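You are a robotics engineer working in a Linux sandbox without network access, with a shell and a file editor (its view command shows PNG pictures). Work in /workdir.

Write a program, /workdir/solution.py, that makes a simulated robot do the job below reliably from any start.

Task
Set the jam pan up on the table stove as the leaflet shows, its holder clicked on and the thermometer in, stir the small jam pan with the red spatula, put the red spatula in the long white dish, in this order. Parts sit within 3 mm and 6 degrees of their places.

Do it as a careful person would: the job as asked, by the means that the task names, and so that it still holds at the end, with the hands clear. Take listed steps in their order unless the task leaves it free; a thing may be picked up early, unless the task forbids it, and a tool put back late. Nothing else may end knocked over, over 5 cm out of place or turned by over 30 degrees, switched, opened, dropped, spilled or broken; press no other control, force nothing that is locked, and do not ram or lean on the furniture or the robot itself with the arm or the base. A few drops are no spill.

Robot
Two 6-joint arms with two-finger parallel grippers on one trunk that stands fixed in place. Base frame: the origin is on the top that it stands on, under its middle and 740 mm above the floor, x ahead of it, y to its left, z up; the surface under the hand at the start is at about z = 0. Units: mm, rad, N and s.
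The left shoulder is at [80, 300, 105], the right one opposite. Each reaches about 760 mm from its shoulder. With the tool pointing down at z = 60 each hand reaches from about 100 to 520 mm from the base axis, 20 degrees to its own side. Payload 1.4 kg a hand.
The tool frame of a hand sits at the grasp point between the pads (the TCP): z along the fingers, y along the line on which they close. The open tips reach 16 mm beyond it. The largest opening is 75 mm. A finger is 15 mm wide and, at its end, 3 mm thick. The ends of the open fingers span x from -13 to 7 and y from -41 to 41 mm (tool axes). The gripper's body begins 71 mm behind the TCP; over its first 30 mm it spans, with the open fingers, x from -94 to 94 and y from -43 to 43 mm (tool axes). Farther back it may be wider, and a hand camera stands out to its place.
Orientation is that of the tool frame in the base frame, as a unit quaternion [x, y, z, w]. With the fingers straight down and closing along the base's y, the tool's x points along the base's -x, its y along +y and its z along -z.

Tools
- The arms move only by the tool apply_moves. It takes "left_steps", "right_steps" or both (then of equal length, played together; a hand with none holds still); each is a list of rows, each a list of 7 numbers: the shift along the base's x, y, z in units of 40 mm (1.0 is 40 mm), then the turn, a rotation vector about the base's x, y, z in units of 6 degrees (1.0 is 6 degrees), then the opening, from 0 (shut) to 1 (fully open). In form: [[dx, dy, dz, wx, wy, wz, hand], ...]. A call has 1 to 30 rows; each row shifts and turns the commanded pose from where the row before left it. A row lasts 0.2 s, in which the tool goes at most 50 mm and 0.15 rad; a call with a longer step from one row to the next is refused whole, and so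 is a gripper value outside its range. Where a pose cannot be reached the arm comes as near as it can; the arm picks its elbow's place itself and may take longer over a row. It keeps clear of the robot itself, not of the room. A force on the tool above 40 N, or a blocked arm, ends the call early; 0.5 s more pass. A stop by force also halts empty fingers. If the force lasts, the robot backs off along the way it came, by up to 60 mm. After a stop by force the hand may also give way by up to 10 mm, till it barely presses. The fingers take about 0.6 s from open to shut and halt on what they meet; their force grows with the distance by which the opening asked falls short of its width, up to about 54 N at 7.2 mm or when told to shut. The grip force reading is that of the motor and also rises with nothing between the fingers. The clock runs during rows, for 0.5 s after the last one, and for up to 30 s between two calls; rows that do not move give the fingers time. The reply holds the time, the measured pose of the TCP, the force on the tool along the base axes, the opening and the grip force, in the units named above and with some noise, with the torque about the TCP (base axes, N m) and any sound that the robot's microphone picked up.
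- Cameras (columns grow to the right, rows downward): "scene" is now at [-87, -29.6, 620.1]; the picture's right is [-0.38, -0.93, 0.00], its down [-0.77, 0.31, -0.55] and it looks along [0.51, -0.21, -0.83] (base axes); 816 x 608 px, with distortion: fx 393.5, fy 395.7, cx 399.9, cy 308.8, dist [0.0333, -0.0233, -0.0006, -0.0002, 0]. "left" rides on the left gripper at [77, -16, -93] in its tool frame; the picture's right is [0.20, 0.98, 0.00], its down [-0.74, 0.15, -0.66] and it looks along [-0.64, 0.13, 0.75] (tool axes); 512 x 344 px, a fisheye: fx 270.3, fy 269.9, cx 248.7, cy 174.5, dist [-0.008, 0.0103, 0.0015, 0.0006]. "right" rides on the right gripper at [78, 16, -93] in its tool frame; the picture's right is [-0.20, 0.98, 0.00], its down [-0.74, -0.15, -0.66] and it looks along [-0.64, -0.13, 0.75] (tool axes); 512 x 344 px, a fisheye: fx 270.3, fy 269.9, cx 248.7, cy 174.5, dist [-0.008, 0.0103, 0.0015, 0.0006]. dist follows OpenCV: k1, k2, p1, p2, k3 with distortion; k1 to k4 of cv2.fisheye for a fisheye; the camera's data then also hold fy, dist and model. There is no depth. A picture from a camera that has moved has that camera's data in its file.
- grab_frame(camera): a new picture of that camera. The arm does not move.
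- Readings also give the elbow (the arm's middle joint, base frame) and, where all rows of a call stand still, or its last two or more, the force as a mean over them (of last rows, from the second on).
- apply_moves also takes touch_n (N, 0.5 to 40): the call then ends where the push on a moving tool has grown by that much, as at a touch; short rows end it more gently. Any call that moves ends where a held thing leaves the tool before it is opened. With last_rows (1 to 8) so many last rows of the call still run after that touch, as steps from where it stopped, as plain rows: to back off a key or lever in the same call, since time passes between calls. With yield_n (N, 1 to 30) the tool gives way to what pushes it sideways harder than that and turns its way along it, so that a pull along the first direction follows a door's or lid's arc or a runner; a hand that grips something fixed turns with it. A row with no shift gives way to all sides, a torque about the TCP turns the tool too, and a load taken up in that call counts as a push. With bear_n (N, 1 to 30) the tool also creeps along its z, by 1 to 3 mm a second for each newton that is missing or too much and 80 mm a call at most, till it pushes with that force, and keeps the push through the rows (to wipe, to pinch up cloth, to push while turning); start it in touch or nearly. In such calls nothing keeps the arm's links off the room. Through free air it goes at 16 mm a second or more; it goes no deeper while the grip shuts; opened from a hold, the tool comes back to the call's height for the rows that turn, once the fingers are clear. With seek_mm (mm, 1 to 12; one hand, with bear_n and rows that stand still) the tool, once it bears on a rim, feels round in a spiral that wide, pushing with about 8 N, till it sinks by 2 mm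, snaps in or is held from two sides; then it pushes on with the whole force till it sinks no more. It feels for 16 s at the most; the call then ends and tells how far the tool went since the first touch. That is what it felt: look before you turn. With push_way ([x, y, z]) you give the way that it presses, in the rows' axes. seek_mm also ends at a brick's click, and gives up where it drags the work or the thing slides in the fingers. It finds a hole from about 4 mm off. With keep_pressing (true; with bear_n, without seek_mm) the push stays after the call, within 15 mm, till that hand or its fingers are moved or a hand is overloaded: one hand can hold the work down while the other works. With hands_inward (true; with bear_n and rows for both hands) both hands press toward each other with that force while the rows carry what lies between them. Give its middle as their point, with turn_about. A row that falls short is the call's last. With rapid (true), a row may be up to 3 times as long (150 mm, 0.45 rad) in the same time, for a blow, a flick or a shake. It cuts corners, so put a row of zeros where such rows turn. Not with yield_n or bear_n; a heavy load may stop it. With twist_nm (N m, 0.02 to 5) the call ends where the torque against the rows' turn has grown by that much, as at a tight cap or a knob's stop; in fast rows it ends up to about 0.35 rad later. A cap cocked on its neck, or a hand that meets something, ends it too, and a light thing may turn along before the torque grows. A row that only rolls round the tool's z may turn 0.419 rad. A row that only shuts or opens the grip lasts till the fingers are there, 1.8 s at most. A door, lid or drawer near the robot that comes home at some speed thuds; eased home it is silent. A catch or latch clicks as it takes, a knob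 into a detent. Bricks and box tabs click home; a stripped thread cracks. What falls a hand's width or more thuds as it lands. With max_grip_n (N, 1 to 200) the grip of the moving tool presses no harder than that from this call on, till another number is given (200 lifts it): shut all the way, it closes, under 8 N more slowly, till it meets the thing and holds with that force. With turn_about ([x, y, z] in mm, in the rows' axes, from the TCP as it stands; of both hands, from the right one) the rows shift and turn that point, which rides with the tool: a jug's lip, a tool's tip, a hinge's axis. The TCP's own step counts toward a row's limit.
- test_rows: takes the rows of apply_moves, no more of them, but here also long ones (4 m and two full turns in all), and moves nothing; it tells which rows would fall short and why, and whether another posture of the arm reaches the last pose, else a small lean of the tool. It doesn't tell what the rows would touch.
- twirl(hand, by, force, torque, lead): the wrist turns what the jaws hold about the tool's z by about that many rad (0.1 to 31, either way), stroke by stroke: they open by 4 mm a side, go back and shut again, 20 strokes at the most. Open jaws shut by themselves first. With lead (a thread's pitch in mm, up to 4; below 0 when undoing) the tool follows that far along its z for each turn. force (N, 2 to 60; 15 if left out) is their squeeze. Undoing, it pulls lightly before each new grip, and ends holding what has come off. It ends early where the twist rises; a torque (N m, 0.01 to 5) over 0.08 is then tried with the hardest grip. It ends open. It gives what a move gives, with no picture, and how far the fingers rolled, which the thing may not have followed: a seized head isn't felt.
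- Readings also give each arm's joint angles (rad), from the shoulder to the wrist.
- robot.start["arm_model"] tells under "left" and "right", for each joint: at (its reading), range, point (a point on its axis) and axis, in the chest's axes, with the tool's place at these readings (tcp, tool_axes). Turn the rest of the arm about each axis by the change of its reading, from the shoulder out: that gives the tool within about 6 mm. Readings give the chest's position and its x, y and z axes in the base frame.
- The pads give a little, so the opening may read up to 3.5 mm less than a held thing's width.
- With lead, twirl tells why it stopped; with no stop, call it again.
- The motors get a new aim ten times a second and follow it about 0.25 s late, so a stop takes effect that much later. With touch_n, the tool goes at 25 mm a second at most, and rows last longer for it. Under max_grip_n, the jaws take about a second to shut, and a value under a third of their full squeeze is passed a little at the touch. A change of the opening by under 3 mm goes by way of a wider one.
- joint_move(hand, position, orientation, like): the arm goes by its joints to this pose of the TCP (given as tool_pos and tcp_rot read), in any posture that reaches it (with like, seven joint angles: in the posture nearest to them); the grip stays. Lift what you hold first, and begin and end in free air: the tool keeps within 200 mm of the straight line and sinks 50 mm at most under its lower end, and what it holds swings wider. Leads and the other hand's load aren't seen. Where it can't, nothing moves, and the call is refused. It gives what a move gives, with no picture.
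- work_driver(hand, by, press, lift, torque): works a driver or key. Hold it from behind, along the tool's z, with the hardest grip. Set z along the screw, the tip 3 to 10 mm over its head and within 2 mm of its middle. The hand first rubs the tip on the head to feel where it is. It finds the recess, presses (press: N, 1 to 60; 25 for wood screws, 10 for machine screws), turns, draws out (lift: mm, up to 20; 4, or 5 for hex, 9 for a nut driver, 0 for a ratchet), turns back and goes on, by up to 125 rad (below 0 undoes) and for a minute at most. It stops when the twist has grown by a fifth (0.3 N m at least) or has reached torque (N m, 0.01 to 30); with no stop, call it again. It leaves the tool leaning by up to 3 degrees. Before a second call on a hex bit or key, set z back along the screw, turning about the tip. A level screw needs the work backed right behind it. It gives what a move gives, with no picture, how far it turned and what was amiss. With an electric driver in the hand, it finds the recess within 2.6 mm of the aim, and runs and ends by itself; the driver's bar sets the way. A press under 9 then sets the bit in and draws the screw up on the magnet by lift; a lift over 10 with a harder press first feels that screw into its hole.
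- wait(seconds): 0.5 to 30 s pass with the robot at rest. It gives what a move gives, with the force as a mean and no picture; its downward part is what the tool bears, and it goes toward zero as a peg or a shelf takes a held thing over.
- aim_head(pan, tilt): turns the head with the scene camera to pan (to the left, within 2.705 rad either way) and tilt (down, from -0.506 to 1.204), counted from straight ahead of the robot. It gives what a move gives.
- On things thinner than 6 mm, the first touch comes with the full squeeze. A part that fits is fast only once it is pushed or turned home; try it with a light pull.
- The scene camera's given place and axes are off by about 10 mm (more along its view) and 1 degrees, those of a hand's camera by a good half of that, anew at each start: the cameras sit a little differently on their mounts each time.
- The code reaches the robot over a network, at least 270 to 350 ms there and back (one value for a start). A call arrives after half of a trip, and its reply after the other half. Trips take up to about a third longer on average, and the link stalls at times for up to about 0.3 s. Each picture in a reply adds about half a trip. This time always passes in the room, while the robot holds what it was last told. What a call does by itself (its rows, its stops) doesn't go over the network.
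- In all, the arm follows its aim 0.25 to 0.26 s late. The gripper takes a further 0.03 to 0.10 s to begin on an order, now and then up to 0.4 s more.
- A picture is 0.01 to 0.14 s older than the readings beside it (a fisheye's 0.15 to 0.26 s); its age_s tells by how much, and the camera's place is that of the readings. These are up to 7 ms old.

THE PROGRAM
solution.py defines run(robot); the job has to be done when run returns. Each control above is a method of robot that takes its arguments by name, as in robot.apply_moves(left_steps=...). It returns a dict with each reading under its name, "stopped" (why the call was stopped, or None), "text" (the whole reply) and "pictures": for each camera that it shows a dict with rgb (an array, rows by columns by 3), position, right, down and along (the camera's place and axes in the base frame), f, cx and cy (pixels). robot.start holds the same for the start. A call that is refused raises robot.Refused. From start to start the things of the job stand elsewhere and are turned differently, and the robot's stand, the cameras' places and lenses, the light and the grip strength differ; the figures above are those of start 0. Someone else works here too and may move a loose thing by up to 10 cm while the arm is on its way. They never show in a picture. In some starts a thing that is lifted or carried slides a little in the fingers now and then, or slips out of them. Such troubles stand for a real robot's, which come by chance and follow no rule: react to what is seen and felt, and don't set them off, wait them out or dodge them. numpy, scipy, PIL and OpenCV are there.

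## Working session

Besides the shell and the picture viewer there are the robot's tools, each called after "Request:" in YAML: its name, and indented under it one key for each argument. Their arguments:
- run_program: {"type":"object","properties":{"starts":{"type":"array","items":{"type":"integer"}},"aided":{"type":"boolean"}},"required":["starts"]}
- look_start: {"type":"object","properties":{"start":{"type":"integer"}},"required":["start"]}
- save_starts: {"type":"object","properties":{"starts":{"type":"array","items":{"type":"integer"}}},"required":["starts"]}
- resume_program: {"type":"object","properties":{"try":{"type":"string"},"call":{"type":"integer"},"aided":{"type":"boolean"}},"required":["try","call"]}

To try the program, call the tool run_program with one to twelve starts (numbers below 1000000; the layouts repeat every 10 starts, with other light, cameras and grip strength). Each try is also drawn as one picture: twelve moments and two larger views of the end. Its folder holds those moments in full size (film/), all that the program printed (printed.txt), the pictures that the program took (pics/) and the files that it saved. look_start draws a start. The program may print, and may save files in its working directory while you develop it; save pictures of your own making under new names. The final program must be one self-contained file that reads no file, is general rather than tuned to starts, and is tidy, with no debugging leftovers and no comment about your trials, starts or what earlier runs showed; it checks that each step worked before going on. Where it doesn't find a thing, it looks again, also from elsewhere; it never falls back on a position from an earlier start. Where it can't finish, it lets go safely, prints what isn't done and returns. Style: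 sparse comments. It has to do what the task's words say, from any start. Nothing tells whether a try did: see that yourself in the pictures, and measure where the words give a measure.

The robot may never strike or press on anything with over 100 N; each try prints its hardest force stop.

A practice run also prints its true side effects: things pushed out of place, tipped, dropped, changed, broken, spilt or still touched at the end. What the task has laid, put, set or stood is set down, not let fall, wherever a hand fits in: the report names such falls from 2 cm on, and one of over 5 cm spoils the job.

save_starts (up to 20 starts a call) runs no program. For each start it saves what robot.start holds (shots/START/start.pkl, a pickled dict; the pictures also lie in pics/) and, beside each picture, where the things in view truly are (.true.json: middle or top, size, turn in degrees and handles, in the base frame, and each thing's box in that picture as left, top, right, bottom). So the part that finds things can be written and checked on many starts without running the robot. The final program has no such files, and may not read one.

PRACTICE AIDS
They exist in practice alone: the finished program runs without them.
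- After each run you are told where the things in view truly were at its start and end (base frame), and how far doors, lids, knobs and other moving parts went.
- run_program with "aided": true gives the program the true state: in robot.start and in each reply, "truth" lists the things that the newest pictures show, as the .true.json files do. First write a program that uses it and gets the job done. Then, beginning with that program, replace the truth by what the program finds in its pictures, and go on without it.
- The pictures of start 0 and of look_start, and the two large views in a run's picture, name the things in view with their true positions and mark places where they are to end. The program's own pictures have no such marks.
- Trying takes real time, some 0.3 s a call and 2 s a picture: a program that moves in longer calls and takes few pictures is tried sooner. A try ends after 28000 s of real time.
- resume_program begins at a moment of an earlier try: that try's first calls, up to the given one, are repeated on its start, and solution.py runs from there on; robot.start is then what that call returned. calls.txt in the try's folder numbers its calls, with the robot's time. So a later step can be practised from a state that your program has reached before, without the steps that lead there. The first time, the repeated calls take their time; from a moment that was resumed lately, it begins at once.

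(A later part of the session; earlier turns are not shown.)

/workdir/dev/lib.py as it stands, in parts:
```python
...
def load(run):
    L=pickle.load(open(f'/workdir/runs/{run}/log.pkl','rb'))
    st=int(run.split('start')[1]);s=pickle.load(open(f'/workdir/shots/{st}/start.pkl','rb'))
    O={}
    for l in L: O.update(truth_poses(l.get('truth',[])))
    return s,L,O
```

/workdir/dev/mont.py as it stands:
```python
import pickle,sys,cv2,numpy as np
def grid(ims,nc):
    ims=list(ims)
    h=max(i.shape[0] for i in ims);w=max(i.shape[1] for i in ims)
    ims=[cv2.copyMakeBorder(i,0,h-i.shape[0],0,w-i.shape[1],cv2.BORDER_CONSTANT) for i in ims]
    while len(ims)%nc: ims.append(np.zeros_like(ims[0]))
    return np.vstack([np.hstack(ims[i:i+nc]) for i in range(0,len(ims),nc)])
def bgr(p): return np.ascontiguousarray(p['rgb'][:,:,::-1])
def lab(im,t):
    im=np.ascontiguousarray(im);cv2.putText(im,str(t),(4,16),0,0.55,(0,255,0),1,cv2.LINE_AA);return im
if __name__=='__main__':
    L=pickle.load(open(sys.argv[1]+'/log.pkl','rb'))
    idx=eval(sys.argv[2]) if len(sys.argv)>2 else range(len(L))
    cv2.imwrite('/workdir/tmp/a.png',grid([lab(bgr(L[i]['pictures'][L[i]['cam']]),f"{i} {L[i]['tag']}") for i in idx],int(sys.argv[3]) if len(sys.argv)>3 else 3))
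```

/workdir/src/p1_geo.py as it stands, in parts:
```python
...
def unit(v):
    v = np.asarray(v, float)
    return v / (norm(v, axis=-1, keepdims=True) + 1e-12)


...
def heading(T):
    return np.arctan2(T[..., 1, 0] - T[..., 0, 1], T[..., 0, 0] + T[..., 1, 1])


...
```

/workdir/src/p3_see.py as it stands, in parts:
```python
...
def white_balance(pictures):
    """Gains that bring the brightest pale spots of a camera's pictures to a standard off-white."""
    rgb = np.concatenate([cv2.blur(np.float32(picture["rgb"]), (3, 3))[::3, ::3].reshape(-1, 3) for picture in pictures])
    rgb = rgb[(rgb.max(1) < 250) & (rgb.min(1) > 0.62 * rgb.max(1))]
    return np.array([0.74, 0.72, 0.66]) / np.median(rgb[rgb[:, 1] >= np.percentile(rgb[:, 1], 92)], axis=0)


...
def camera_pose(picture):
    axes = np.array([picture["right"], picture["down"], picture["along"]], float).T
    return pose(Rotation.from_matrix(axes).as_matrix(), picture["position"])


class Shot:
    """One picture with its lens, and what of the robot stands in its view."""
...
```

```bash
cd /workdir; cat src/p4_find.py; cat dev/lib.py dev/ed.py dev/r3.py
```

```text
# Finding things

# The edges that tell a thing's turn where its body looks the same.
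MARKS = {"stove": lambda o: np.isin(o.paints, ["white", "black"]), "pan": lambda o: o.paints == "red",
         "crown": lambda o: (o.P[:, 1] < -19) & (np.abs(o.P[:, 0]) < 6)}
CELL, GRAIN = 50, 2.5
TABLE = np.stack(np.meshgrid(-100 + GRAIN * np.arange(9 * CELL), -1125 + GRAIN * np.arange(16 * CELL), indexing="ij"), -1)


def ground(world, point, name):
    """The height of what a thing at a point would lie on."""
    if name in ("stove", "dish"):
        return 0.0
    for other, top in (("stove", PLATE), ("dish", DISH_FLOOR)):
        if other in world.local and (np.abs(xf(inv(world[other]), point)[0]) < MESH[other].corners.max(0))[:2].all():
            return top
    return BOARD


def edge_maps(shot, height, paints):
    """Seen from straight above: how well each spot passes for the border of a paint, in each of 16 directions."""
    Q = xf(inv(shot.T), np.dstack([TABLE, np.full(TABLE.shape[:2], height)])[2::5, 2::5])
    size = TABLE.shape[1::-1]
    uv = shot.lens(Q)
    blind = ~shot.inside(Q) | shot.under_arm(Q) | shot.under_gripper(uv)
    blind = cv2.resize(np.uint8(blind), size, interpolation=cv2.INTER_NEAREST) > 0
    lab = cv2.remap(shot.lab, cv2.resize(np.float32(uv), size), None, cv2.INTER_LINEAR)
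    contrast = cv2.morphologyEx(lab, cv2.MORPH_GRADIENT, np.ones((3, 3))) ** 2 @ np.ones(3, np.float32)
    contrast /= contrast + 30
    tones, maps = tone(lab), []
    for paint in paints:
        like = likeness(tones, *PAINTS[paint])
        down, across = (cv2.Sobel(like, -1, dx, 1 - dx, ksize=5) / 44 * contrast for dx in (0, 1))
        for a in circle(16):
            step = -np.cos(a) * down - np.sin(a) * across - np.abs(np.sin(a) * down - np.cos(a) * across) * 0.5
            step = cv2.blur(cv2.dilate(np.sqrt(np.float32(step).clip(0, 1)), np.ones((3, 3))), (3, 3))
            maps.append(np.where(blind, 60, 255 * step).astype(np.uint8))
    return np.array(maps)


def guesses(world, shot, name, rests, near=None):
    """Scored poses at which a thing's silhouette fits a picture."""
    mesh, eye, pad = MESH[name], shot.T[:3, 3], 2 * CELL
    paints = np.unique(mesh.paints)
    base = ground(world, np.zeros(3) if near is None else near, name)
    height = base + xf(rests[0], mesh.middle)[0, 2]
    maps = np.pad(edge_maps(shot, height, paints), ((0, 0), (pad, pad), (pad, pad)))
    windows = np.lib.stride_tricks.sliding_window_view(maps, (CELL, CELL), (1, 2))
    span = 2 * PI / PARTS[name].symmetry
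    turns = np.concatenate([turn(UP, np.arange(0, span, 7 / mesh.radius)) @ rest for rest in rests])
    turns[:, :2, 3] -= xf(turns, mesh.middle[None])[:, 0, :2]
    found = []
    for i, j in product(range(CELL, 7 * CELL, CELL), range(2 * CELL, 14 * CELL, CELL)):
        centre = np.r_[TABLE[i + CELL // 2, j + CELL // 2], base]
        if near is not None and norm((centre - near)[:2]) > 230:
            continue
        if unit(eye - centre)[2] < 0.3 or not shot.inside(xf(inv(shot.T), centre), -40)[0]:
            continue
        for T in shift(*centre) @ turns:
            P, D, N, paint = mesh.edge_points(xf(inv(T), eye)[0], 0.004, 110)
            rim = N.any(1)
            rays, D, N = xf(T, P[rim]) - eye, D[rim] @ T[:3, :3].T, N[rim] @ T[:3, :3].T
            at = (eye[:2] + rays[:, :2] * (height - eye[2]) / rays[:, 2:] - centre[:2]) / GRAIN
            at = np.rint(at).clip(-pad, pad).astype(int) + [i + pad, j + pad]
            out = np.cross(rays, D)
            out *= np.sign(np.sum(out * N, 1))[:, None]
            way = np.rint(np.arctan2(out[:, 1], out[:, 0]) * 8 / PI).astype(int) % 16
            score = windows[16 * np.searchsorted(paints, paint[rim]) + way, at[:, 0], at[:, 1]].sum(0, np.uint16)
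            best = np.array(np.unravel_index(score.argmax(), score.shape))
            found.append((score.max() / rim.sum(), shift(*(best - CELL // 2) * GRAIN) @ T))
    found = sorted(found, key=lambda item: -item[0])[:40]
    rays = [xf(T, mesh.middle)[0] - eye for _, T in found]
    return [(score, shift(*ray * (ground(world, eye + ray, name) - base) / ray[2]) @ T)
            for (score, T), ray in zip(found, rays)]


def locate(world, shots, name, rests, near=None):
    """Looks for a thing all over some pictures and enters it where they agree on it."""
    kept, best = [], (0.0, None)
    skin, radius = MESH[name].skin, MESH[name].radius
    for _, T in sorted((g for shot in shots for g in guesses(world, world.recall(shot), name, rests, near)), key=lambda g: -g[0]):
        if len(kept) < 3 + 3 * len(rests) and all(norm(xf(T - K, skin), axis=1).max() > 0.3 * radius for K in kept):
            kept.append(T)
    log = []
    for T in kept:
        world.enter(name, T, 5, 300 / radius)
        fits = [(shot, world.measure(world.recall(shot), name, False)) for shot in shots]
        fits = [(merit(name, fit), fit.share ** 2, shot, fit) for shot, fit in fits if fit]
        if fits:
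            total = sum(m * w for m, w, *_ in fits) / (sum(w for _, w, *_ in fits) + 0.2)
            log.append((total, T, *max(fits, key=lambda f: f[0] * f[1])[2:]))
            best = max(best, log[-1], key=lambda item: item[0])
    world.local.pop(name, None)
    if best[0] > 0.66:
        _, T, shot, fit = best
        world.enter(name, T, 15, 600 / radius)
        world.correct(world.recall(shot).camera, name, fit)
    return log


def turn_votes(world, shot, name):
    """How much a picture speaks for each of the turns in which a thing's body looks the same."""
    T, screens, votes = world.relative(shot.camera, name)[0], world.screens(shot, name), []
    for spin in turn(UP, circle(PARTS[name].symmetry)):
        outline = Outline(shot, MESH[name], T @ spin, screens, 2500)
        marked = MARKS[name](outline)
        r, quality = outline.offsets(1.5) if marked.any() else np.zeros((2, outline.count))
        votes.append(np.sum((quality * np.exp(-0.5 * (r / 1.3) ** 2) - 0.25)[marked]))
    return np.array(votes)


import os
os.environ['OMP_NUM_THREADS']='1';os.environ['OPENBLAS_NUM_THREADS']='1'
import glob,pickle,sys,time,json
for f in sorted(glob.glob('/workdir/src/p*.py')): exec(compile(open(f).read(),f,'exec'))
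from mont import grid,bgr,lab as label
cv2.setNumThreads(1)
np.set_printoptions(precision=2,suppress=True,linewidth=190)
TRUE={'stove':('table stove',[0,-6,35.5]),'crown':('brass burner crown',[0,1,8]),'lid':('small burner lid',[0,0,8]),'support':('pan support',[0,0,21.5]),
   'pan':('small jam pan',[0,2.5,37.5]),'holder':('thermometer holder',[0,0,16]),'thermometer':('sugar thermometer',[0,0,102.5]),'spatula':('red spatula',[0,0,125]),
   'tool board':('tool board',[0,0,20]),'pan board':('pan board',[0,0,5]),'dish':('stove dish',[0,0,4])}
def truth_poses(tr):
    tr={t['name']:t for t in tr};out={}
    for n,(name,c) in TRUE.items():
        if name not in tr: continue
        t=tr[name]
        if n=='dish': out[n]=shift(*t['top'][:2])@turn(UP,t['yaw']*DEG);continue
        p=np.array(t['centre'],float);p[2]=np.mean(t['foot_top_z'])
        R=rot([0,0,(t['yaw']+45*(n=='support'))*DEG])@rot([t['tilt']*DEG*(1 if n=='holder' else -1),0,0])
        out[n]=pose(R,p-R@c)
    return out
def sixd(T): return six(T)*[1,1,1,1/DEG,1/DEG,1/DEG]
def rgb_of(shot): return (255*np.clip(cv2.cvtColor(shot.lab,cv2.COLOR_Lab2BGR),0,1)**.7).astype(np.uint8)
def overlay(W,shot,k=2,names=None):
    im=cv2.resize(rgb_of(shot),None,fx=k,fy=k,interpolation=cv2.INTER_CUBIC)
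    for n in names or W.things():
        o=W.tracer(shot,n)(W.relative(shot.camera,n)[0])
        for u in (o.uv+.5)*k-.5: cv2.circle(im,tuple((u*16).astype(int)),8,(0,255,0),-1,cv2.LINE_AA,4)
    return im
def closeup(shot,T,o,P,rad,size=380):
    X=xf(T,np.array([P],float))[0];uv=shot.lens(X);r=rad*shot.f[0]/norm(X)
    k=size/(2*r)*(-1 if shot.fisheye else 1);A=np.array([[k,0,size/2-k*uv[0]],[0,k,size/2-k*uv[1]]])
    im=cv2.warpAffine(rgb_of(shot),A,(size,size),flags=cv2.INTER_CUBIC)
    for u in (o.uv if o else []): cv2.circle(im,tuple(((A[:,:2]@u+A[:,2])*16).astype(int)),12,(0,255,0),-1,cv2.LINE_AA,4)
    return im
def show(im,name='a'): cv2.imwrite(f'/workdir/tmp/{name}.png',im)
def load(run):
    L=pickle.load(open(f'/workdir/runs/{run}/log.pkl','rb'))
    st=int(run.split('start')[1]);s=pickle.load(open(f'/workdir/shots/{st}/start.pkl','rb'))
    O={}
    for l in L: O.update(truth_poses(l.get('truth',[])))
    return s,L,O
def edit(f,*pairs):
    f='/workdir/src/'+f;s=open(f).read()
    for a,b in zip(pairs[::2],pairs[1::2]):
        if isinstance(a,tuple):
            i=s.index(a[0]);j=s.index(a[1],i) if a[1] else len(s);s=s[:i]+b+s[j:]
        else:
            assert s.count(a)==1,(s.count(a),a);s=s.replace(a,b)
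    open(f,'w').write(s)
from lib import *
def err(n,A,B):
    return min(norm(xf(A@S,MESH[n].skin)-xf(B,MESH[n].skin),axis=1).max() for S in turn(UP,circle(PARTS[n].symmetry)))
stats=[]
for st in eval(sys.argv[1]):
    s,L,O=load(f'007_start{st}');W=World(s);L=L[:6]+L[9:];t=time.time()
    for c in ('scene','left','right'): W.gains[c]=white_balance([l['pictures'][c] for l in L if l['cam']==c])
    [W.find_mount(h,L[4+i]['pictures'][h]) for i,h in enumerate(SIDE)]
    S=[]
    for l in L:
        for h in SIDE: W.moved(h,ik(h,read_pose(l,h))[0])
        S.append(W.shot(l['cam'],l['pictures'][l['cam']]))
    out='';logs={}
    for n in list(MESH)[:5]: logs[n]=locate(W,S[::3],n,PARTS[n].rests)
    for sh in S: W.observe(W.recall(sh))
    for n in MESH:
        if n not in W.local: logs[n]=locate(W,S,n,PARTS[n].rests)
    votes={n:0 for n in MARKS}
    for sh in S:
        W.observe(W.recall(sh))
        for n in MARKS: votes[n]=votes[n]+turn_votes(W,sh,n)
    t=time.time()-t
    for n in MARKS: W.local[n]=W.local[n]@turn(UP,circle(PARTS[n].symmetry)[votes[n].argmax()])
    A=O['stove']@inv(W['stove'])
    for n,lg in logs.items():
        out+=' %s %.0f/%.0f'%(n[:3],100*max([m for m,T,*_ in lg if err(n,A@T,O[n])<30]+[0]),100*max([m for m,T,*_ in lg if err(n,A@T,O[n])>=30]+[0]))
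        out+='(%.1f)'%err(n,A@W[n],O[n]) if n in W.local else '(LOST)'
    print(st,'%.0fs'%t,out,'\n     ',*[(n,np.sort(votes[n])[::-1][:4].round(),round(sixd(inv(A@W[n])@O[n])[5])) for n in MARKS],sixd(A)[5].round(),flush=True)
    for sh in S:
        W.recall(sh)
        for n in W.things():
            T=W.local[n];stats.append((n,0,W.measure(sh,n)))
            for k in range(1):
                W.local[n]=shift(*unit(RANDOM.normal(size=2))*RANDOM.uniform(25,90))@T;stats.append((n,1,W.measure(sh,n)))
            W.local[n]=T
pickle.dump(stats,open(sys.argv[2],'wb'))
```

```bash
cd /workdir; cat solution.py; cat dev/base0.py | head -120; ls runs
```

```text
import numpy as np
import cv2
from scipy.spatial.transform import Rotation as Rot

SIDE = {"left": 1.0, "right": -1.0}
Q_LO = np.array([-2.583, -1.536, 0.035, -1.536, 0.035, -2.059])
Q_HI = np.array([3.019, 2.059, 3.054, 1.536, 3.107, 2.059])
UP = np.array([0.0, 0.0, 1.0])


def unit(v):
    v = np.asarray(v, float)
    return v / np.linalg.norm(v, axis=-1, keepdims=True)


def wrap(a):
    return (a + np.pi) % (2 * np.pi) - np.pi


def rot(v):
    return cv2.Rodrigues(np.asarray(v, float))[0]


def rotvec(R):
    return Rot.from_matrix(R).as_rotvec()


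def rz(a):
    return rot([0, 0, a])


def pose(R=np.eye(3), p=(0, 0, 0)):
    T = np.eye(4)
    T[:3, :3], T[:3, 3] = R, p
    return T


def inv(T):
    return pose(T[:3, :3].T, -T[:3, :3].T @ T[:3, 3])


def xf(T, P):
    return np.asarray(P, float) @ T[:3, :3].T + T[:3, 3]


def link_frames(hand, q):
    s = SIDE[hand]
    steps = [([60, 300 * s, 105], [0, 0, -s * q[0]]), ([20, 0, 0], [0, q[1], 0]),
             ([0, 0, 264], [0, q[2] - np.pi / 2, 0]), ([245, 0, 60], [0, q[3], 0]),
             ([74, 0, 0], [0, 0, s * (q[4] - np.pi / 2)]), ([0, 0, 0], [-s * q[5], 0, 0]),
             ([166.3, 0, -44], [0, np.pi / 2, 0])]
    T, out = np.eye(4), []
    for p, w in steps:
        T = T @ pose(rot(w), p)
        out.append(T)
    return out


def fk(hand, q):
    return link_frames(hand, q)[-1]


def ik(hand, T):
    """Joint angles for a tool pose and the least distance to a joint limit (below 0: out of reach)."""
    s = SIDE[hand]
    R = T[:3, :3]
    W = T[:3, 3] - 44 * R[:, 0] - 166.3 * R[:, 2] - [60, 300 * s, 105]
    yaw = np.arctan2(W[1], W[0])
    L = rz(-yaw) @ R
    pitch = np.arctan2(-L[2, 2], L[0, 2])
    side = np.arcsin(np.clip(L[1, 2], -1, 1))
    M = rz(-side) @ rot([0, -pitch, 0]) @ L
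    roll = np.arctan2(M[2, 1], M[1, 1])
    x, z = np.hypot(W[0], W[1]) - 20 - 74 * np.cos(pitch), W[2] + 74 * np.sin(pitch)
    a, b, d = 264.0, np.hypot(245, 60), np.hypot(x, z)
    c = (a * a + d * d - b * b) / (2 * a * d)
    q2 = np.arctan2(x, z) - np.arccos(np.clip(c, -1, 1))
    fore = np.arctan2(-(z - a * np.cos(q2)), x - a * np.sin(q2)) + np.arctan2(60, 245)
    q = np.array([-s * yaw, q2, fore - q2 + np.pi / 2, wrap(pitch - fore), np.pi / 2 + s * side, -s * roll])
    return q, min((q - Q_LO).min(), (Q_HI - q).min(), (a + b - d - 4) / 100)


def down(yaw, p, tilt=0.0):
    """Tool pose that looks along yaw, with the fingers down and raised forward by tilt."""
    return pose(rz(yaw) @ rot([0, np.pi - tilt, 0]), p)

import pickle, time, os

class Bot:
    def __init__(self, robot):
        self.r = robot
        self.s = robot.start
        self.cmd = {h: self.meas(h) for h in SIDE}
        self.grip = {h: min(1, self.s[h + "_opening"] / 75) for h in SIDE}
        self.log = []

    def meas(self, h):
        return pose(Rot.from_quat(self.s[h + "_tcp_rot"]).as_matrix(), self.s[h + "_tool_pos"])

    def q(self, h):
        return np.array(self.s[h + "_joint angles"])[[0, 1, 3, 4, 5, 6]]

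    def move(self, h, T, grip=None, step=40, turn=0.14, **kw):
        if grip is not None:
            self.grip[h] = grip
        A = self.cmd[h]
        d, w = T[:3, 3] - A[:3, 3], rotvec(T[:3, :3] @ A[:3, :3].T)
        n = int(max(1, np.ceil(np.linalg.norm(d) / step), np.ceil(np.linalg.norm(w) / turn)))
        row = [*(d / n / 40), *(np.degrees(w) / n / 6), self.grip[h]]
        while n > 0:
            self.s = self.r.apply_moves(**{h + "_steps": [[float(x) for x in row]] * min(n, 30)}, **kw)
            n -= 30
        self.cmd[h] = T
        M = self.meas(h)
        print(h, "t", self.s["time"], "cmd", T[:3, 3].round(1), "err", (M[:3, 3] - T[:3, 3]).round(1), np.degrees(rotvec(M[:3, :3] @ T[:3, :3].T)).round(1),
              "F", self.s[h + "_force"], "op", self.s[h + "_opening"], self.s["stopped"], list(self.s["pictures"]), "marg %.2f" % ik(h, T)[1])
        return self.s

    def snap(self, cam, tag=""):
        s = self.r.grab_frame(camera=cam)
        d = dict(self.s)
        d.update(s)
        d["tag"], d["cam"] = tag, cam
        self.log.append(d)
        return s

    def save(self):
        pickle.dump(self.log, open("log.pkl", "wb"))


CAM = {h: pose(np.array([unit([0.2025 * s, 0.979, 0]), np.cross(unit([-0.643, 0.133 * s, 0.755]), unit([0.2025 * s, 0.979, 0])), unit([-0.643, 0.133 * s, 0.755])]).T, [77.7, -16 * s, -93.2]) for h, s in SIDE.items()}


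def view(h, target, yaw, tilt, dist, off=0.42):
    """tool pose so that the target is seen at dist, off rad from the tool's z"""
    T = down(yaw, [0, 0, 0], tilt)
    p = CAM[h][:3, 3] + dist * unit([-np.sin(off), 0.1 * SIDE[h], np.cos(off)])
    T[:3, 3] = np.asarray(target, float) - T[:3, :3] @ p
    return T


def play(b, h, Ts, **kw):
    rows, A = [], b.cmd[h]
    for T in Ts:
        d, w = T[:3, 3] - A[:3, 3], rotvec(T[:3, :3] @ A[:3, :3].T)
        n = int(max(1, np.ceil(np.linalg.norm(d) / 45), np.ceil(np.linalg.norm(w) / 0.145)))
        rows += [[float(x) for x in [*(d / n / 40), *(np.degrees(w) / n / 6), b.grip[h]]]] * n
        A = T
    for i in range(0, len(rows), 30):
        b.s = b.r.apply_moves(**{h + "_steps": rows[i:i + 30]}, **kw)
    b.cmd[h] = T
    M = b.meas(h)
    print(h, "t", b.s["time"], "cmd", T[:3, 3].round(1), "err", (M[:3, 3] - T[:3, 3]).round(1), np.degrees(rotvec(M[:3, :3] @ T[:3, :3].T)).round(1),
          "dq", np.degrees(b.q(h) - ik(h, T)[0]).round(1), "F", b.s[h + "_force"], "op", b.s[h + "_opening"], b.s["stopped"] or '')
    return b.s


def travel(b, h, T, zsafe=150, **kw):
    qa, qb = ik(h, b.cmd[h])[0], ik(h, T)[0]
    pa, pb = b.cmd[h][:3, 3], T[:3, 3]
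    n = int(max(3, np.linalg.norm(qb - qa) / 0.12))
    Ts = []
    for u in np.linspace(0, 1, n + 1)[1:-1]:
        F = fk(h, qa + (qb - qa) * u)
        F[:3, 3] = pa + (pb - pa) * u
        F[2, 3] += max(0, zsafe - F[2, 3]) * min(1, 4 * u, 4 * (1 - u))
        Ts.append(F)
    return play(b, h, Ts + [T, T], **kw)


def views(b, h, P, specs, tag, zsafe=0):
    for sp in specs:
        T = view(h, P, *sp)
        if ik(h, T)[1] > 0:
            travel(b, h, T, zsafe); b.snap(h, tag)
        else: print('skip', tag, sp, ik(h, T))

def both(b, goals):
    rows = {}
    n = int(np.ceil(max(np.linalg.norm(ik(h, goals[h])[0] - ik(h, b.cmd[h])[0]) for h in SIDE) / 0.1))
    for h in SIDE:
        qa, qb = ik(h, b.cmd[h])[0], ik(h, goals[h])[0]
        A = b.cmd[h]; R = []
        for u in list(np.linspace(0, 1, n + 1)[1:]) + [1]:
            T = fk(h, qa + u * (qb - qa))
            R.append([float(x) for x in [*((T[:3, 3] - A[:3, 3]) / 40), *(np.degrees(rotvec(T[:3, :3] @ A[:3, :3].T)) / 6), 1]]); A = T
        rows[h + '_steps'] = R; b.cmd[h] = A
    b.s = b.r.apply_moves(**rows)

def run(robot):
    b = Bot(robot); t0 = time.time(); print('wall', t0)
    try:
        both(b, {h: pose(p=[0, 0, 20]) @ b.cmd[h] for h in SIDE})
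        for a, r, z, y, t in [(0,180,240,0,.45),(0.7,200,240,1.0,.45),(0.2,330,220,0.2,.45),(-.35,200,230,-.9,.5)]:
            both(b, {h: down(-s * y, [60 + r * np.cos(a), s * (300 - r * np.sin(a)), z], t) for h, s in SIDE.items()})
            print(b.s['time'], time.time() - t0, b.s['stopped'])
            for c in ('scene', 'left', 'right'):
                b.snap(c, 'survey'); b.log[-1]['cmd'] = dict(b.cmd)
            print(time.time() - t0)
    finally:
        b.save(); print(' '*2500)

import pickle, time, os

class Bot:
    def __init__(self, robot):
        self.r = robot
        self.s = robot.start
        self.cmd = {h: self.meas(h) for h in SIDE}
        self.grip = {h: min(1, self.s[h + "_opening"] / 75) for h in SIDE}
        self.log = []

    def meas(self, h):
        return pose(Rot.from_quat(self.s[h + "_tcp_rot"]).as_matrix(), self.s[h + "_tool_pos"])

    def q(self, h):
        return np.array(self.s[h + "_joint angles"])[[0, 1, 3, 4, 5, 6]]

    def move(self, h, T, grip=None, step=40, turn=0.14, **kw):
        if grip is not None:
            self.grip[h] = grip
        A = self.cmd[h]
        d, w = T[:3, 3] - A[:3, 3], rotvec(T[:3, :3] @ A[:3, :3].T)
        n = int(max(1, np.ceil(np.linalg.norm(d) / step), np.ceil(np.linalg.norm(w) / turn)))
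        row = [*(d / n / 40), *(np.degrees(w) / n / 6), self.grip[h]]
        while n > 0:
            self.s = self.r.apply_moves(**{h + "_steps": [[float(x) for x in row]] * min(n, 30)}, **kw)
            n -= 30
        self.cmd[h] = T
        M = self.meas(h)
        print(h, "t", self.s["time"], "cmd", T[:3, 3].round(1), "err", (M[:3, 3] - T[:3, 3]).round(1), np.degrees(rotvec(M[:3, :3] @ T[:3, :3].T)).round(1),
              "F", self.s[h + "_force"], "op", self.s[h + "_opening"], self.s["stopped"], list(self.s["pictures"]), "marg %.2f" % ik(h, T)[1])
        return self.s

    def snap(self, cam, tag=""):
        s = self.r.grab_frame(camera=cam)
        d = dict(self.s)
        d.update(s)
        d["tag"], d["cam"] = tag, cam
        self.log.append(d)
        return s

    def save(self):
        pickle.dump(self.log, open("log.pkl", "wb"))


CAM = {h: pose(np.array([unit([0.2025 * s, 0.979, 0]), np.cross(unit([-0.643, 0.133 * s, 0.755]), unit([0.2025 * s, 0.979, 0])), unit([-0.643, 0.133 * s, 0.755])]).T, [77.7, -16 * s, -93.2]) for h, s in SIDE.items()}


def view(h, target, yaw, tilt, dist, off=0.42):
    """tool pose so that the target is seen at dist, off rad from the tool's z"""
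    T = down(yaw, [0, 0, 0], tilt)
    p = CAM[h][:3, 3] + dist * unit([-np.sin(off), 0.1 * SIDE[h], np.cos(off)])
    T[:3, 3] = np.asarray(target, float) - T[:3, :3] @ p
    return T


def play(b, h, Ts, **kw):
    rows, A = [], b.cmd[h]
    for T in Ts:
        d, w = T[:3, 3] - A[:3, 3], rotvec(T[:3, :3] @ A[:3, :3].T)
        n = int(max(1, np.ceil(np.linalg.norm(d) / 45), np.ceil(np.linalg.norm(w) / 0.145)))
        rows += [[float(x) for x in [*(d / n / 40), *(np.degrees(w) / n / 6), b.grip[h]]]] * n
        A = T
    for i in range(0, len(rows), 30):
        b.s = b.r.apply_moves(**{h + "_steps": rows[i:i + 30]}, **kw)
    b.cmd[h] = T
    M = b.meas(h)
    print(h, "t", b.s["time"], "cmd", T[:3, 3].round(1), "err", (M[:3, 3] - T[:3, 3]).round(1), np.degrees(rotvec(M[:3, :3] @ T[:3, :3].T)).round(1),
          "dq", np.degrees(b.q(h) - ik(h, T)[0]).round(1), "F", b.s[h + "_force"], "op", b.s[h + "_opening"], b.s["stopped"] or '')
    return b.s


def travel(b, h, T, zsafe=150, **kw):
    qa, qb = ik(h, b.cmd[h])[0], ik(h, T)[0]
    pa, pb = b.cmd[h][:3, 3], T[:3, 3]
    n = int(max(3, np.linalg.norm(qb - qa) / 0.12))
    Ts = []
    for u in np.linspace(0, 1, n + 1)[1:-1]:
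        F = fk(h, qa + (qb - qa) * u)
        F[:3, 3] = pa + (pb - pa) * u
        F[2, 3] += max(0, zsafe - F[2, 3]) * min(1, 4 * u, 4 * (1 - u))
        Ts.append(F)
    return play(b, h, Ts + [T, T], **kw)


def views(b, h, P, specs, tag, zsafe=0):
    for sp in specs:
        T = view(h, P, *sp)
        if ik(h, T)[1] > 0:
            travel(b, h, T, zsafe); b.snap(h, tag)
        else: print('skip', tag, sp, ik(h, T))
002_start1
003_start1
004_start9
005_start1
005_start15
005_start3
006_start1
007_start0
007_start1
007_start2
007_start3
007_start4
007_start5
007_start6
007_start7
007_start8
007_start9
```

View /workdir/start0/pics/000_scene.png

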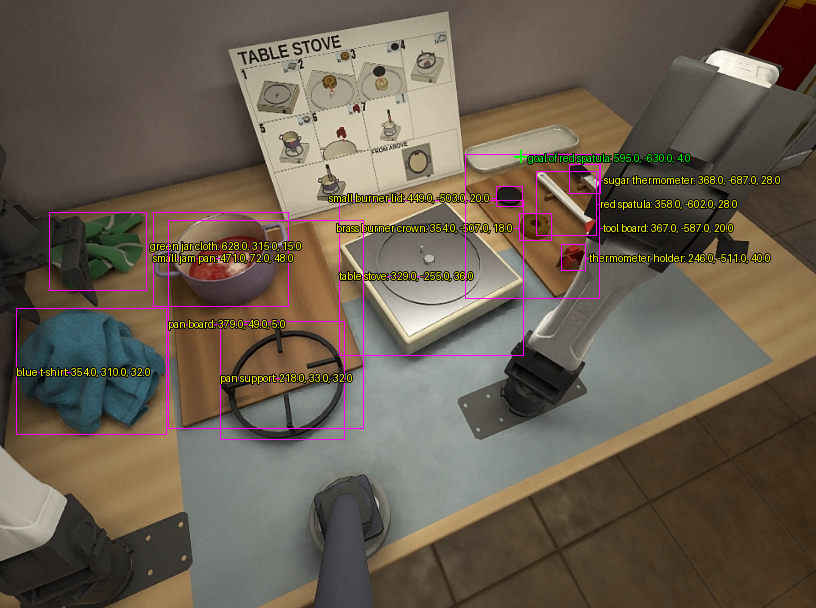

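```bash
cd /workdir/dev; cat > t.py <<'E'
from lib import *
for st in range(10):
    s,L,O=load(f'007_start{st}')
    p=L[3]['pictures']['scene'];T=camera_pose(p);g=white_balance([p]);sh=Shot('s',p,g)
    m=(sh.lab[...,0]>52)&(np.abs(sh.lab[...,1])<6)&(sh.lab[...,2]<16);m[235:]=0
    m=cv2.morphologyEx(np.uint8(m),cv2.MORPH_CLOSE,np.ones((3,3)))
    n,lb,stt,_=cv2.connectedComponentsWithStats(m);k=1+stt[1:,4].argmax()
    v,u=np.nonzero(lb==k);d=np.c_[(u-p['cx'])/p['f'],(v-p['cy'])/p['f'],np.ones(len(u))]@T[:3,:3].T
    nrm=unit([265,0,-194]);t=((np.array([573,0,0])-T[:3,3])@nrm)/(d@nrm);P=T[:3,3]+t[:,None]*d
    P=P[P[:,2]>90]
    tr={t['name']:t for l in L for t in l.get('truth',[])}
    print(st,np.percentile(P[:,1],[.5,99.5]).round(),P[:,2].max().round(),'stove',O['stove'][:2,3].round(),'dish',O['dish'][:2,3].round(),round(heading(O['dish'])/DEG),
      [(n[:6],tr[n]['centre'][:2],tr[n].get('size'),tr[n]['yaw']) for n in tr if 'board' in n or 'shirt' in n or 'towel' in n])
print(tr['thermometer holder'],tr['small jam pan'],tr['red spatula'],tr['stove dish'],list(tr))
E
python t.py
```

```text
Traceback (most recent call last):
  File "/workdir/dev/t.py", line 13, in <module>
    [(n[:6],tr[n]['centre'][:2],tr[n].get('size'),tr[n]['yaw']) for n in tr if 'board' in n or 'shirt' in n or 'towel' in n])
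                                                  ~~~~~^^^^^^^
KeyError: 'yaw'
```

```bash
cd /workdir/dev; sed -i "s/tr\[n\]\['yaw'\]/tr[n].get('yaw')/" t.py; python t.py
```

```text
0 [-422.  -37.] 277.0 stove [ 323. -256.] dish [ 595. -630.] -90 [('blue t', [354.0, 310.0], None, None), ('pan bo', [379.0, 49.0], [280.0, 350.0, 10.0], -91.0), ('tool b', [367.0, -587.0], [280.0, 330.0, 40.0], -88.0)]
1 [-186.  248.] 260.0 stove [272.  38.] dish [ 595. -330.] -90 [('tool b', [360.0, -290.0], [280.0, 330.0, 40.0], -87.0), ('pan bo', [390.0, 360.0], [280.0, 350.0, 10.0], -90.0), ('checke', [330.0, -528.0], None, None), ('blue t', [354.0, 610.0], None, None)]
2 [-353.  -33.] 262.0 stove [ 309. -274.] dish [ 595. -630.] -90 [('blue t', [354.0, 310.0], None, None), ('pan bo', [363.0, 59.0], [280.0, 350.0, 10.0], -92.0), ('tool b', [372.0, -586.0], [280.0, 330.0, 40.0], -89.0)]
3 [-170.  260.] 268.0 stove [253.  38.] dish [ 595. -330.] -90 [('tool b', [364.0, -280.0], [280.0, 330.0, 40.0], -90.0), ('pan bo', [385.0, 363.0], [280.0, 350.0, 10.0], -91.0), ('checke', [330.0, -528.0], None, None), ('blue t', [354.0, 610.0], None, None)]
4 [-1311.   -37.] 357.0 stove [ 389. -240.] dish [ 595. -630.] -90 [('blue t', [354.0, 310.0], None, None), ('pan bo', [390.0, 60.0], [280.0, 350.0, 10.0], -90.0), ('tool b', [374.0, -584.0], [280.0, 330.0, 40.0], -89.0)]
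5 [-161.  270.] 247.0 stove [268.  56.] dish [ 595. -330.] -90 [('tool b', [359.0, -281.0], [280.0, 330.0, 40.0], -88.0), ('pan bo', [386.0, 354.0], [280.0, 350.0, 10.0], -92.0), ('checke', [330.0, -528.0], None, None), ('blue t', [354.0, 610.0], None, None)]
6 [-1488.   187.] 502.0 stove [ 391. -278.] dish [ 595. -630.] -90 [('blue t', [354.0, 310.0], None, None), ('pan bo', [390.0, 60.0], [280.0, 350.0, 10.0], -90.0), ('tool b', [364.0, -576.0], [280.0, 330.0, 40.0], -92.0)]
7 [-419.  -47.] 266.0 stove [ 402. -272.] dish [ 595. -630.] -90 [('blue t', [354.0, 310.0], None, None), ('pan bo', [368.0, 58.0], [280.0, 350.0, 10.0], -92.0), ('tool b', [353.0, -587.0], [280.0, 330.0, 40.0], -95.0)]
8 [-437.  -30.] 258.0 stove [ 303. -258.] dish [ 595. -630.] -90 [('blue t', [354.0, 310.0], None, None), ('pan bo', [363.0, 57.0], [280.0, 350.0, 10.0], -91.0), ('tool b', [375.0, -575.0], [280.0, 330.0, 40.0], -90.0)]
9 [-439.   -6.] 261.0 stove [ 382. -257.] dish [ 595. -630.] -90 [('blue t', [354.0, 310.0], None, None), ('pan bo', [376.0, 51.0], [280.0, 350.0, 10.0], -91.0), ('tool b', [375.0, -575.0], [280.0, 330.0, 40.0], -90.0)]
{'name': 'thermometer holder', 'centre': [257.0, -495.0, 40.0], 'size': [36.0, 28.0, 32.0], 'yaw': -90.0, 'tilt': 4, 'foot_top_z': [23.0, 57.0]} {'name': 'small jam pan', 'centre': [468.0, 75.0, 48.0], 'size': [227.0, 160.0, 75.0], 'yaw': -91.0, 'tilt': 0, 'foot_top_z': [10.0, 85.0]} {'name': 'red spatula', 'centre': [365.0, -590.0, 28.0], 'size': [52.0, 10.0, 250.0], 'yaw': -90.0, 'tilt': 91, 'foot_top_z': [22.0, 35.0]} {'name': 'stove dish', 'top': [595.0, -630.0, 4.0], 'size': [282.0, 82.0], 'yaw': -90.0} ['table stove', 'brass burner crown', 'small burner lid', 'pan support', 'small jam pan', 'sugar thermometer', 'thermometer holder', 'red spatula',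 'stove dish', 'blue t-shirt', 'pan board', 'tool board', 'green jar cloth', 'table stove leaflet']
```

```bash
cd /workdir/dev; cat > t.py <<'E'
from lib import *
for st in range(10):
    s,L,O=load(f'007_start{st}')
    tr={t['name']:t for l in L for t in l.get('truth',[])}
    print(st,tr.get('table stove leaflet'))
    if st<2: print(tr.get('blue t-shirt'),[tr[n] for n in tr if 'towel' in n]); print(L[0]['text'][:900]); print(list(L[0]))
E
python t.py
```

```text
0 {'name': 'table stove leaflet', 'centre': [670.0, -255.0, 133.0], 'size': [420.0, 193.0, 265.0], 'yaw': -90.0, 'tilt': 0, 'foot_top_z': [0.0, 265.0]}
{'name': 'blue t-shirt', 'centre': [354.0, 310.0, 32.0], 'corners': [[310.0, 211.0, 2.0], [454.0, 381.0, 4.0], [405.0, 411.0, 4.0], [237.0, 263.0, 8.0]], 'top_z': 111.0, 'own_corners': [[350.0, 389.0, 1.0], [358.0, 317.0, 1.0], [256.0, 261.0, 1.0], [431.0, 365.0, 1.0]], 'lies_open': 0.2, 'neck': [332.0, 226.0, 5.0]} []
taken
['stopped', 'text', 'time', 'left_tool_pos', 'left_tcp_rot', 'left_force', 'left_torque', 'left_opening', 'left_finger_force', 'left_joint angles', 'left_elbow', 'right_tool_pos', 'right_tcp_rot', 'right_force', 'right_torque', 'right_opening', 'right_finger_force', 'right_joint angles', 'right_elbow', "left joints allow a turn about the tool's z of", "right joints allow a turn about the tool's z of", 'chest position', 'chest axes', 'head pan, tilt', 'truth', 'pictures', 'taken', 'tag', 'cam', 'cmd']
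1 {'name': 'table stove leaflet', 'centre': [670.0, 45.0, 133.0], 'size': [420.0, 193.0, 265.0], 'yaw': -90.0, 'tilt': 0, 'foot_top_z': [0.0, 265.0]}
{'name': 'blue t-shirt', 'centre': [354.0, 610.0, 32.0], 'corners': [[310.0, 511.0, 2.0], [454.0, 681.0, 4.0], [405.0, 711.0, 4.0], [237.0, 563.0, 8.0]], 'top_z': 111.0, 'own_corners': [[350.0, 689.0, 1.0], [358.0, 617.0, 1.0], [256.0, 561.0, 1.0], [431.0, 665.0, 1.0]], 'lies_open': 0.2, 'neck': [332.0, 526.0, 5.0]} [{'name': 'checked tea towel', 'centre': [330.0, -528.0, 26.0], 'corners': [[306.0, -613.0, 4.0], [421.0, -539.0, 1.0], [342.0, -460.0, 1.0], [235.0, -494.0, 1.0]], 'top_z': 69.0, 'own_corners': [[342.0, -460.0, 1.0], [235.0, -494.0, 1.0], [270.0, -588.0, 1.0], [355.0, -480.0, 38.0]], 'lies_open': 0.21}]
taken
['stopped', 'text', 'time', 'left_tool_pos', 'left_tcp_rot', 'left_force', 'left_torque', 'left_opening', 'left_finger_force', 'left_joint angles', 'left_elbow', 'right_tool_pos', 'right_tcp_rot', 'right_force', 'right_torque', 'right_opening', 'right_finger_force', 'right_joint angles', 'right_elbow', "left joints allow a turn about the tool's z of", "right joints allow a turn about the tool's z of", 'chest position', 'chest axes', 'head pan, tilt', 'truth', 'pictures', 'taken', 'tag', 'cam', 'cmd']
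2 {'name': 'table stove leaflet', 'centre': [670.0, -255.0, 133.0], 'size': [420.0, 193.0, 265.0], 'yaw': -90.0, 'tilt': 0, 'foot_top_z': [0.0, 265.0]}
3 {'name': 'table stove leaflet', 'centre': [670.0, 45.0, 133.0], 'size': [420.0, 193.0, 265.0], 'yaw': -90.0, 'tilt': 0, 'foot_top_z': [0.0, 265.0]}
4 {'name': 'table stove leaflet', 'centre': [670.0, -255.0, 133.0], 'size': [420.0, 193.0, 265.0], 'yaw': -90.0, 'tilt': 0, 'foot_top_z': [0.0, 265.0]}
5 {'name': 'table stove leaflet', 'centre': [670.0, 45.0, 133.0], 'size': [420.0, 193.0, 265.0], 'yaw': -90.0, 'tilt': 0, 'foot_top_z': [0.0, 265.0]}
6 {'name': 'table stove leaflet', 'centre': [670.0, -255.0, 133.0], 'size': [420.0, 193.0, 265.0], 'yaw': -90.0, 'tilt': 0, 'foot_top_z': [0.0, 265.0]}
7 {'name': 'table stove leaflet', 'centre': [670.0, -255.0, 133.0], 'size': [420.0, 193.0, 265.0], 'yaw': -90.0, 'tilt': 0, 'foot_top_z': [0.0, 265.0]}
8 {'name': 'table stove leaflet', 'centre': [667.0, -240.0, 133.0], 'size': [420.0, 193.0, 265.0], 'yaw': -92.0, 'tilt': 0, 'foot_top_z': [0.0, 265.0]}
9 {'name': 'table stove leaflet', 'centre': [670.0, -227.0, 133.0], 'size': [420.0, 193.0, 265.0], 'yaw': -89.0, 'tilt': 0, 'foot_top_z': [0.0, 265.0]}
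```

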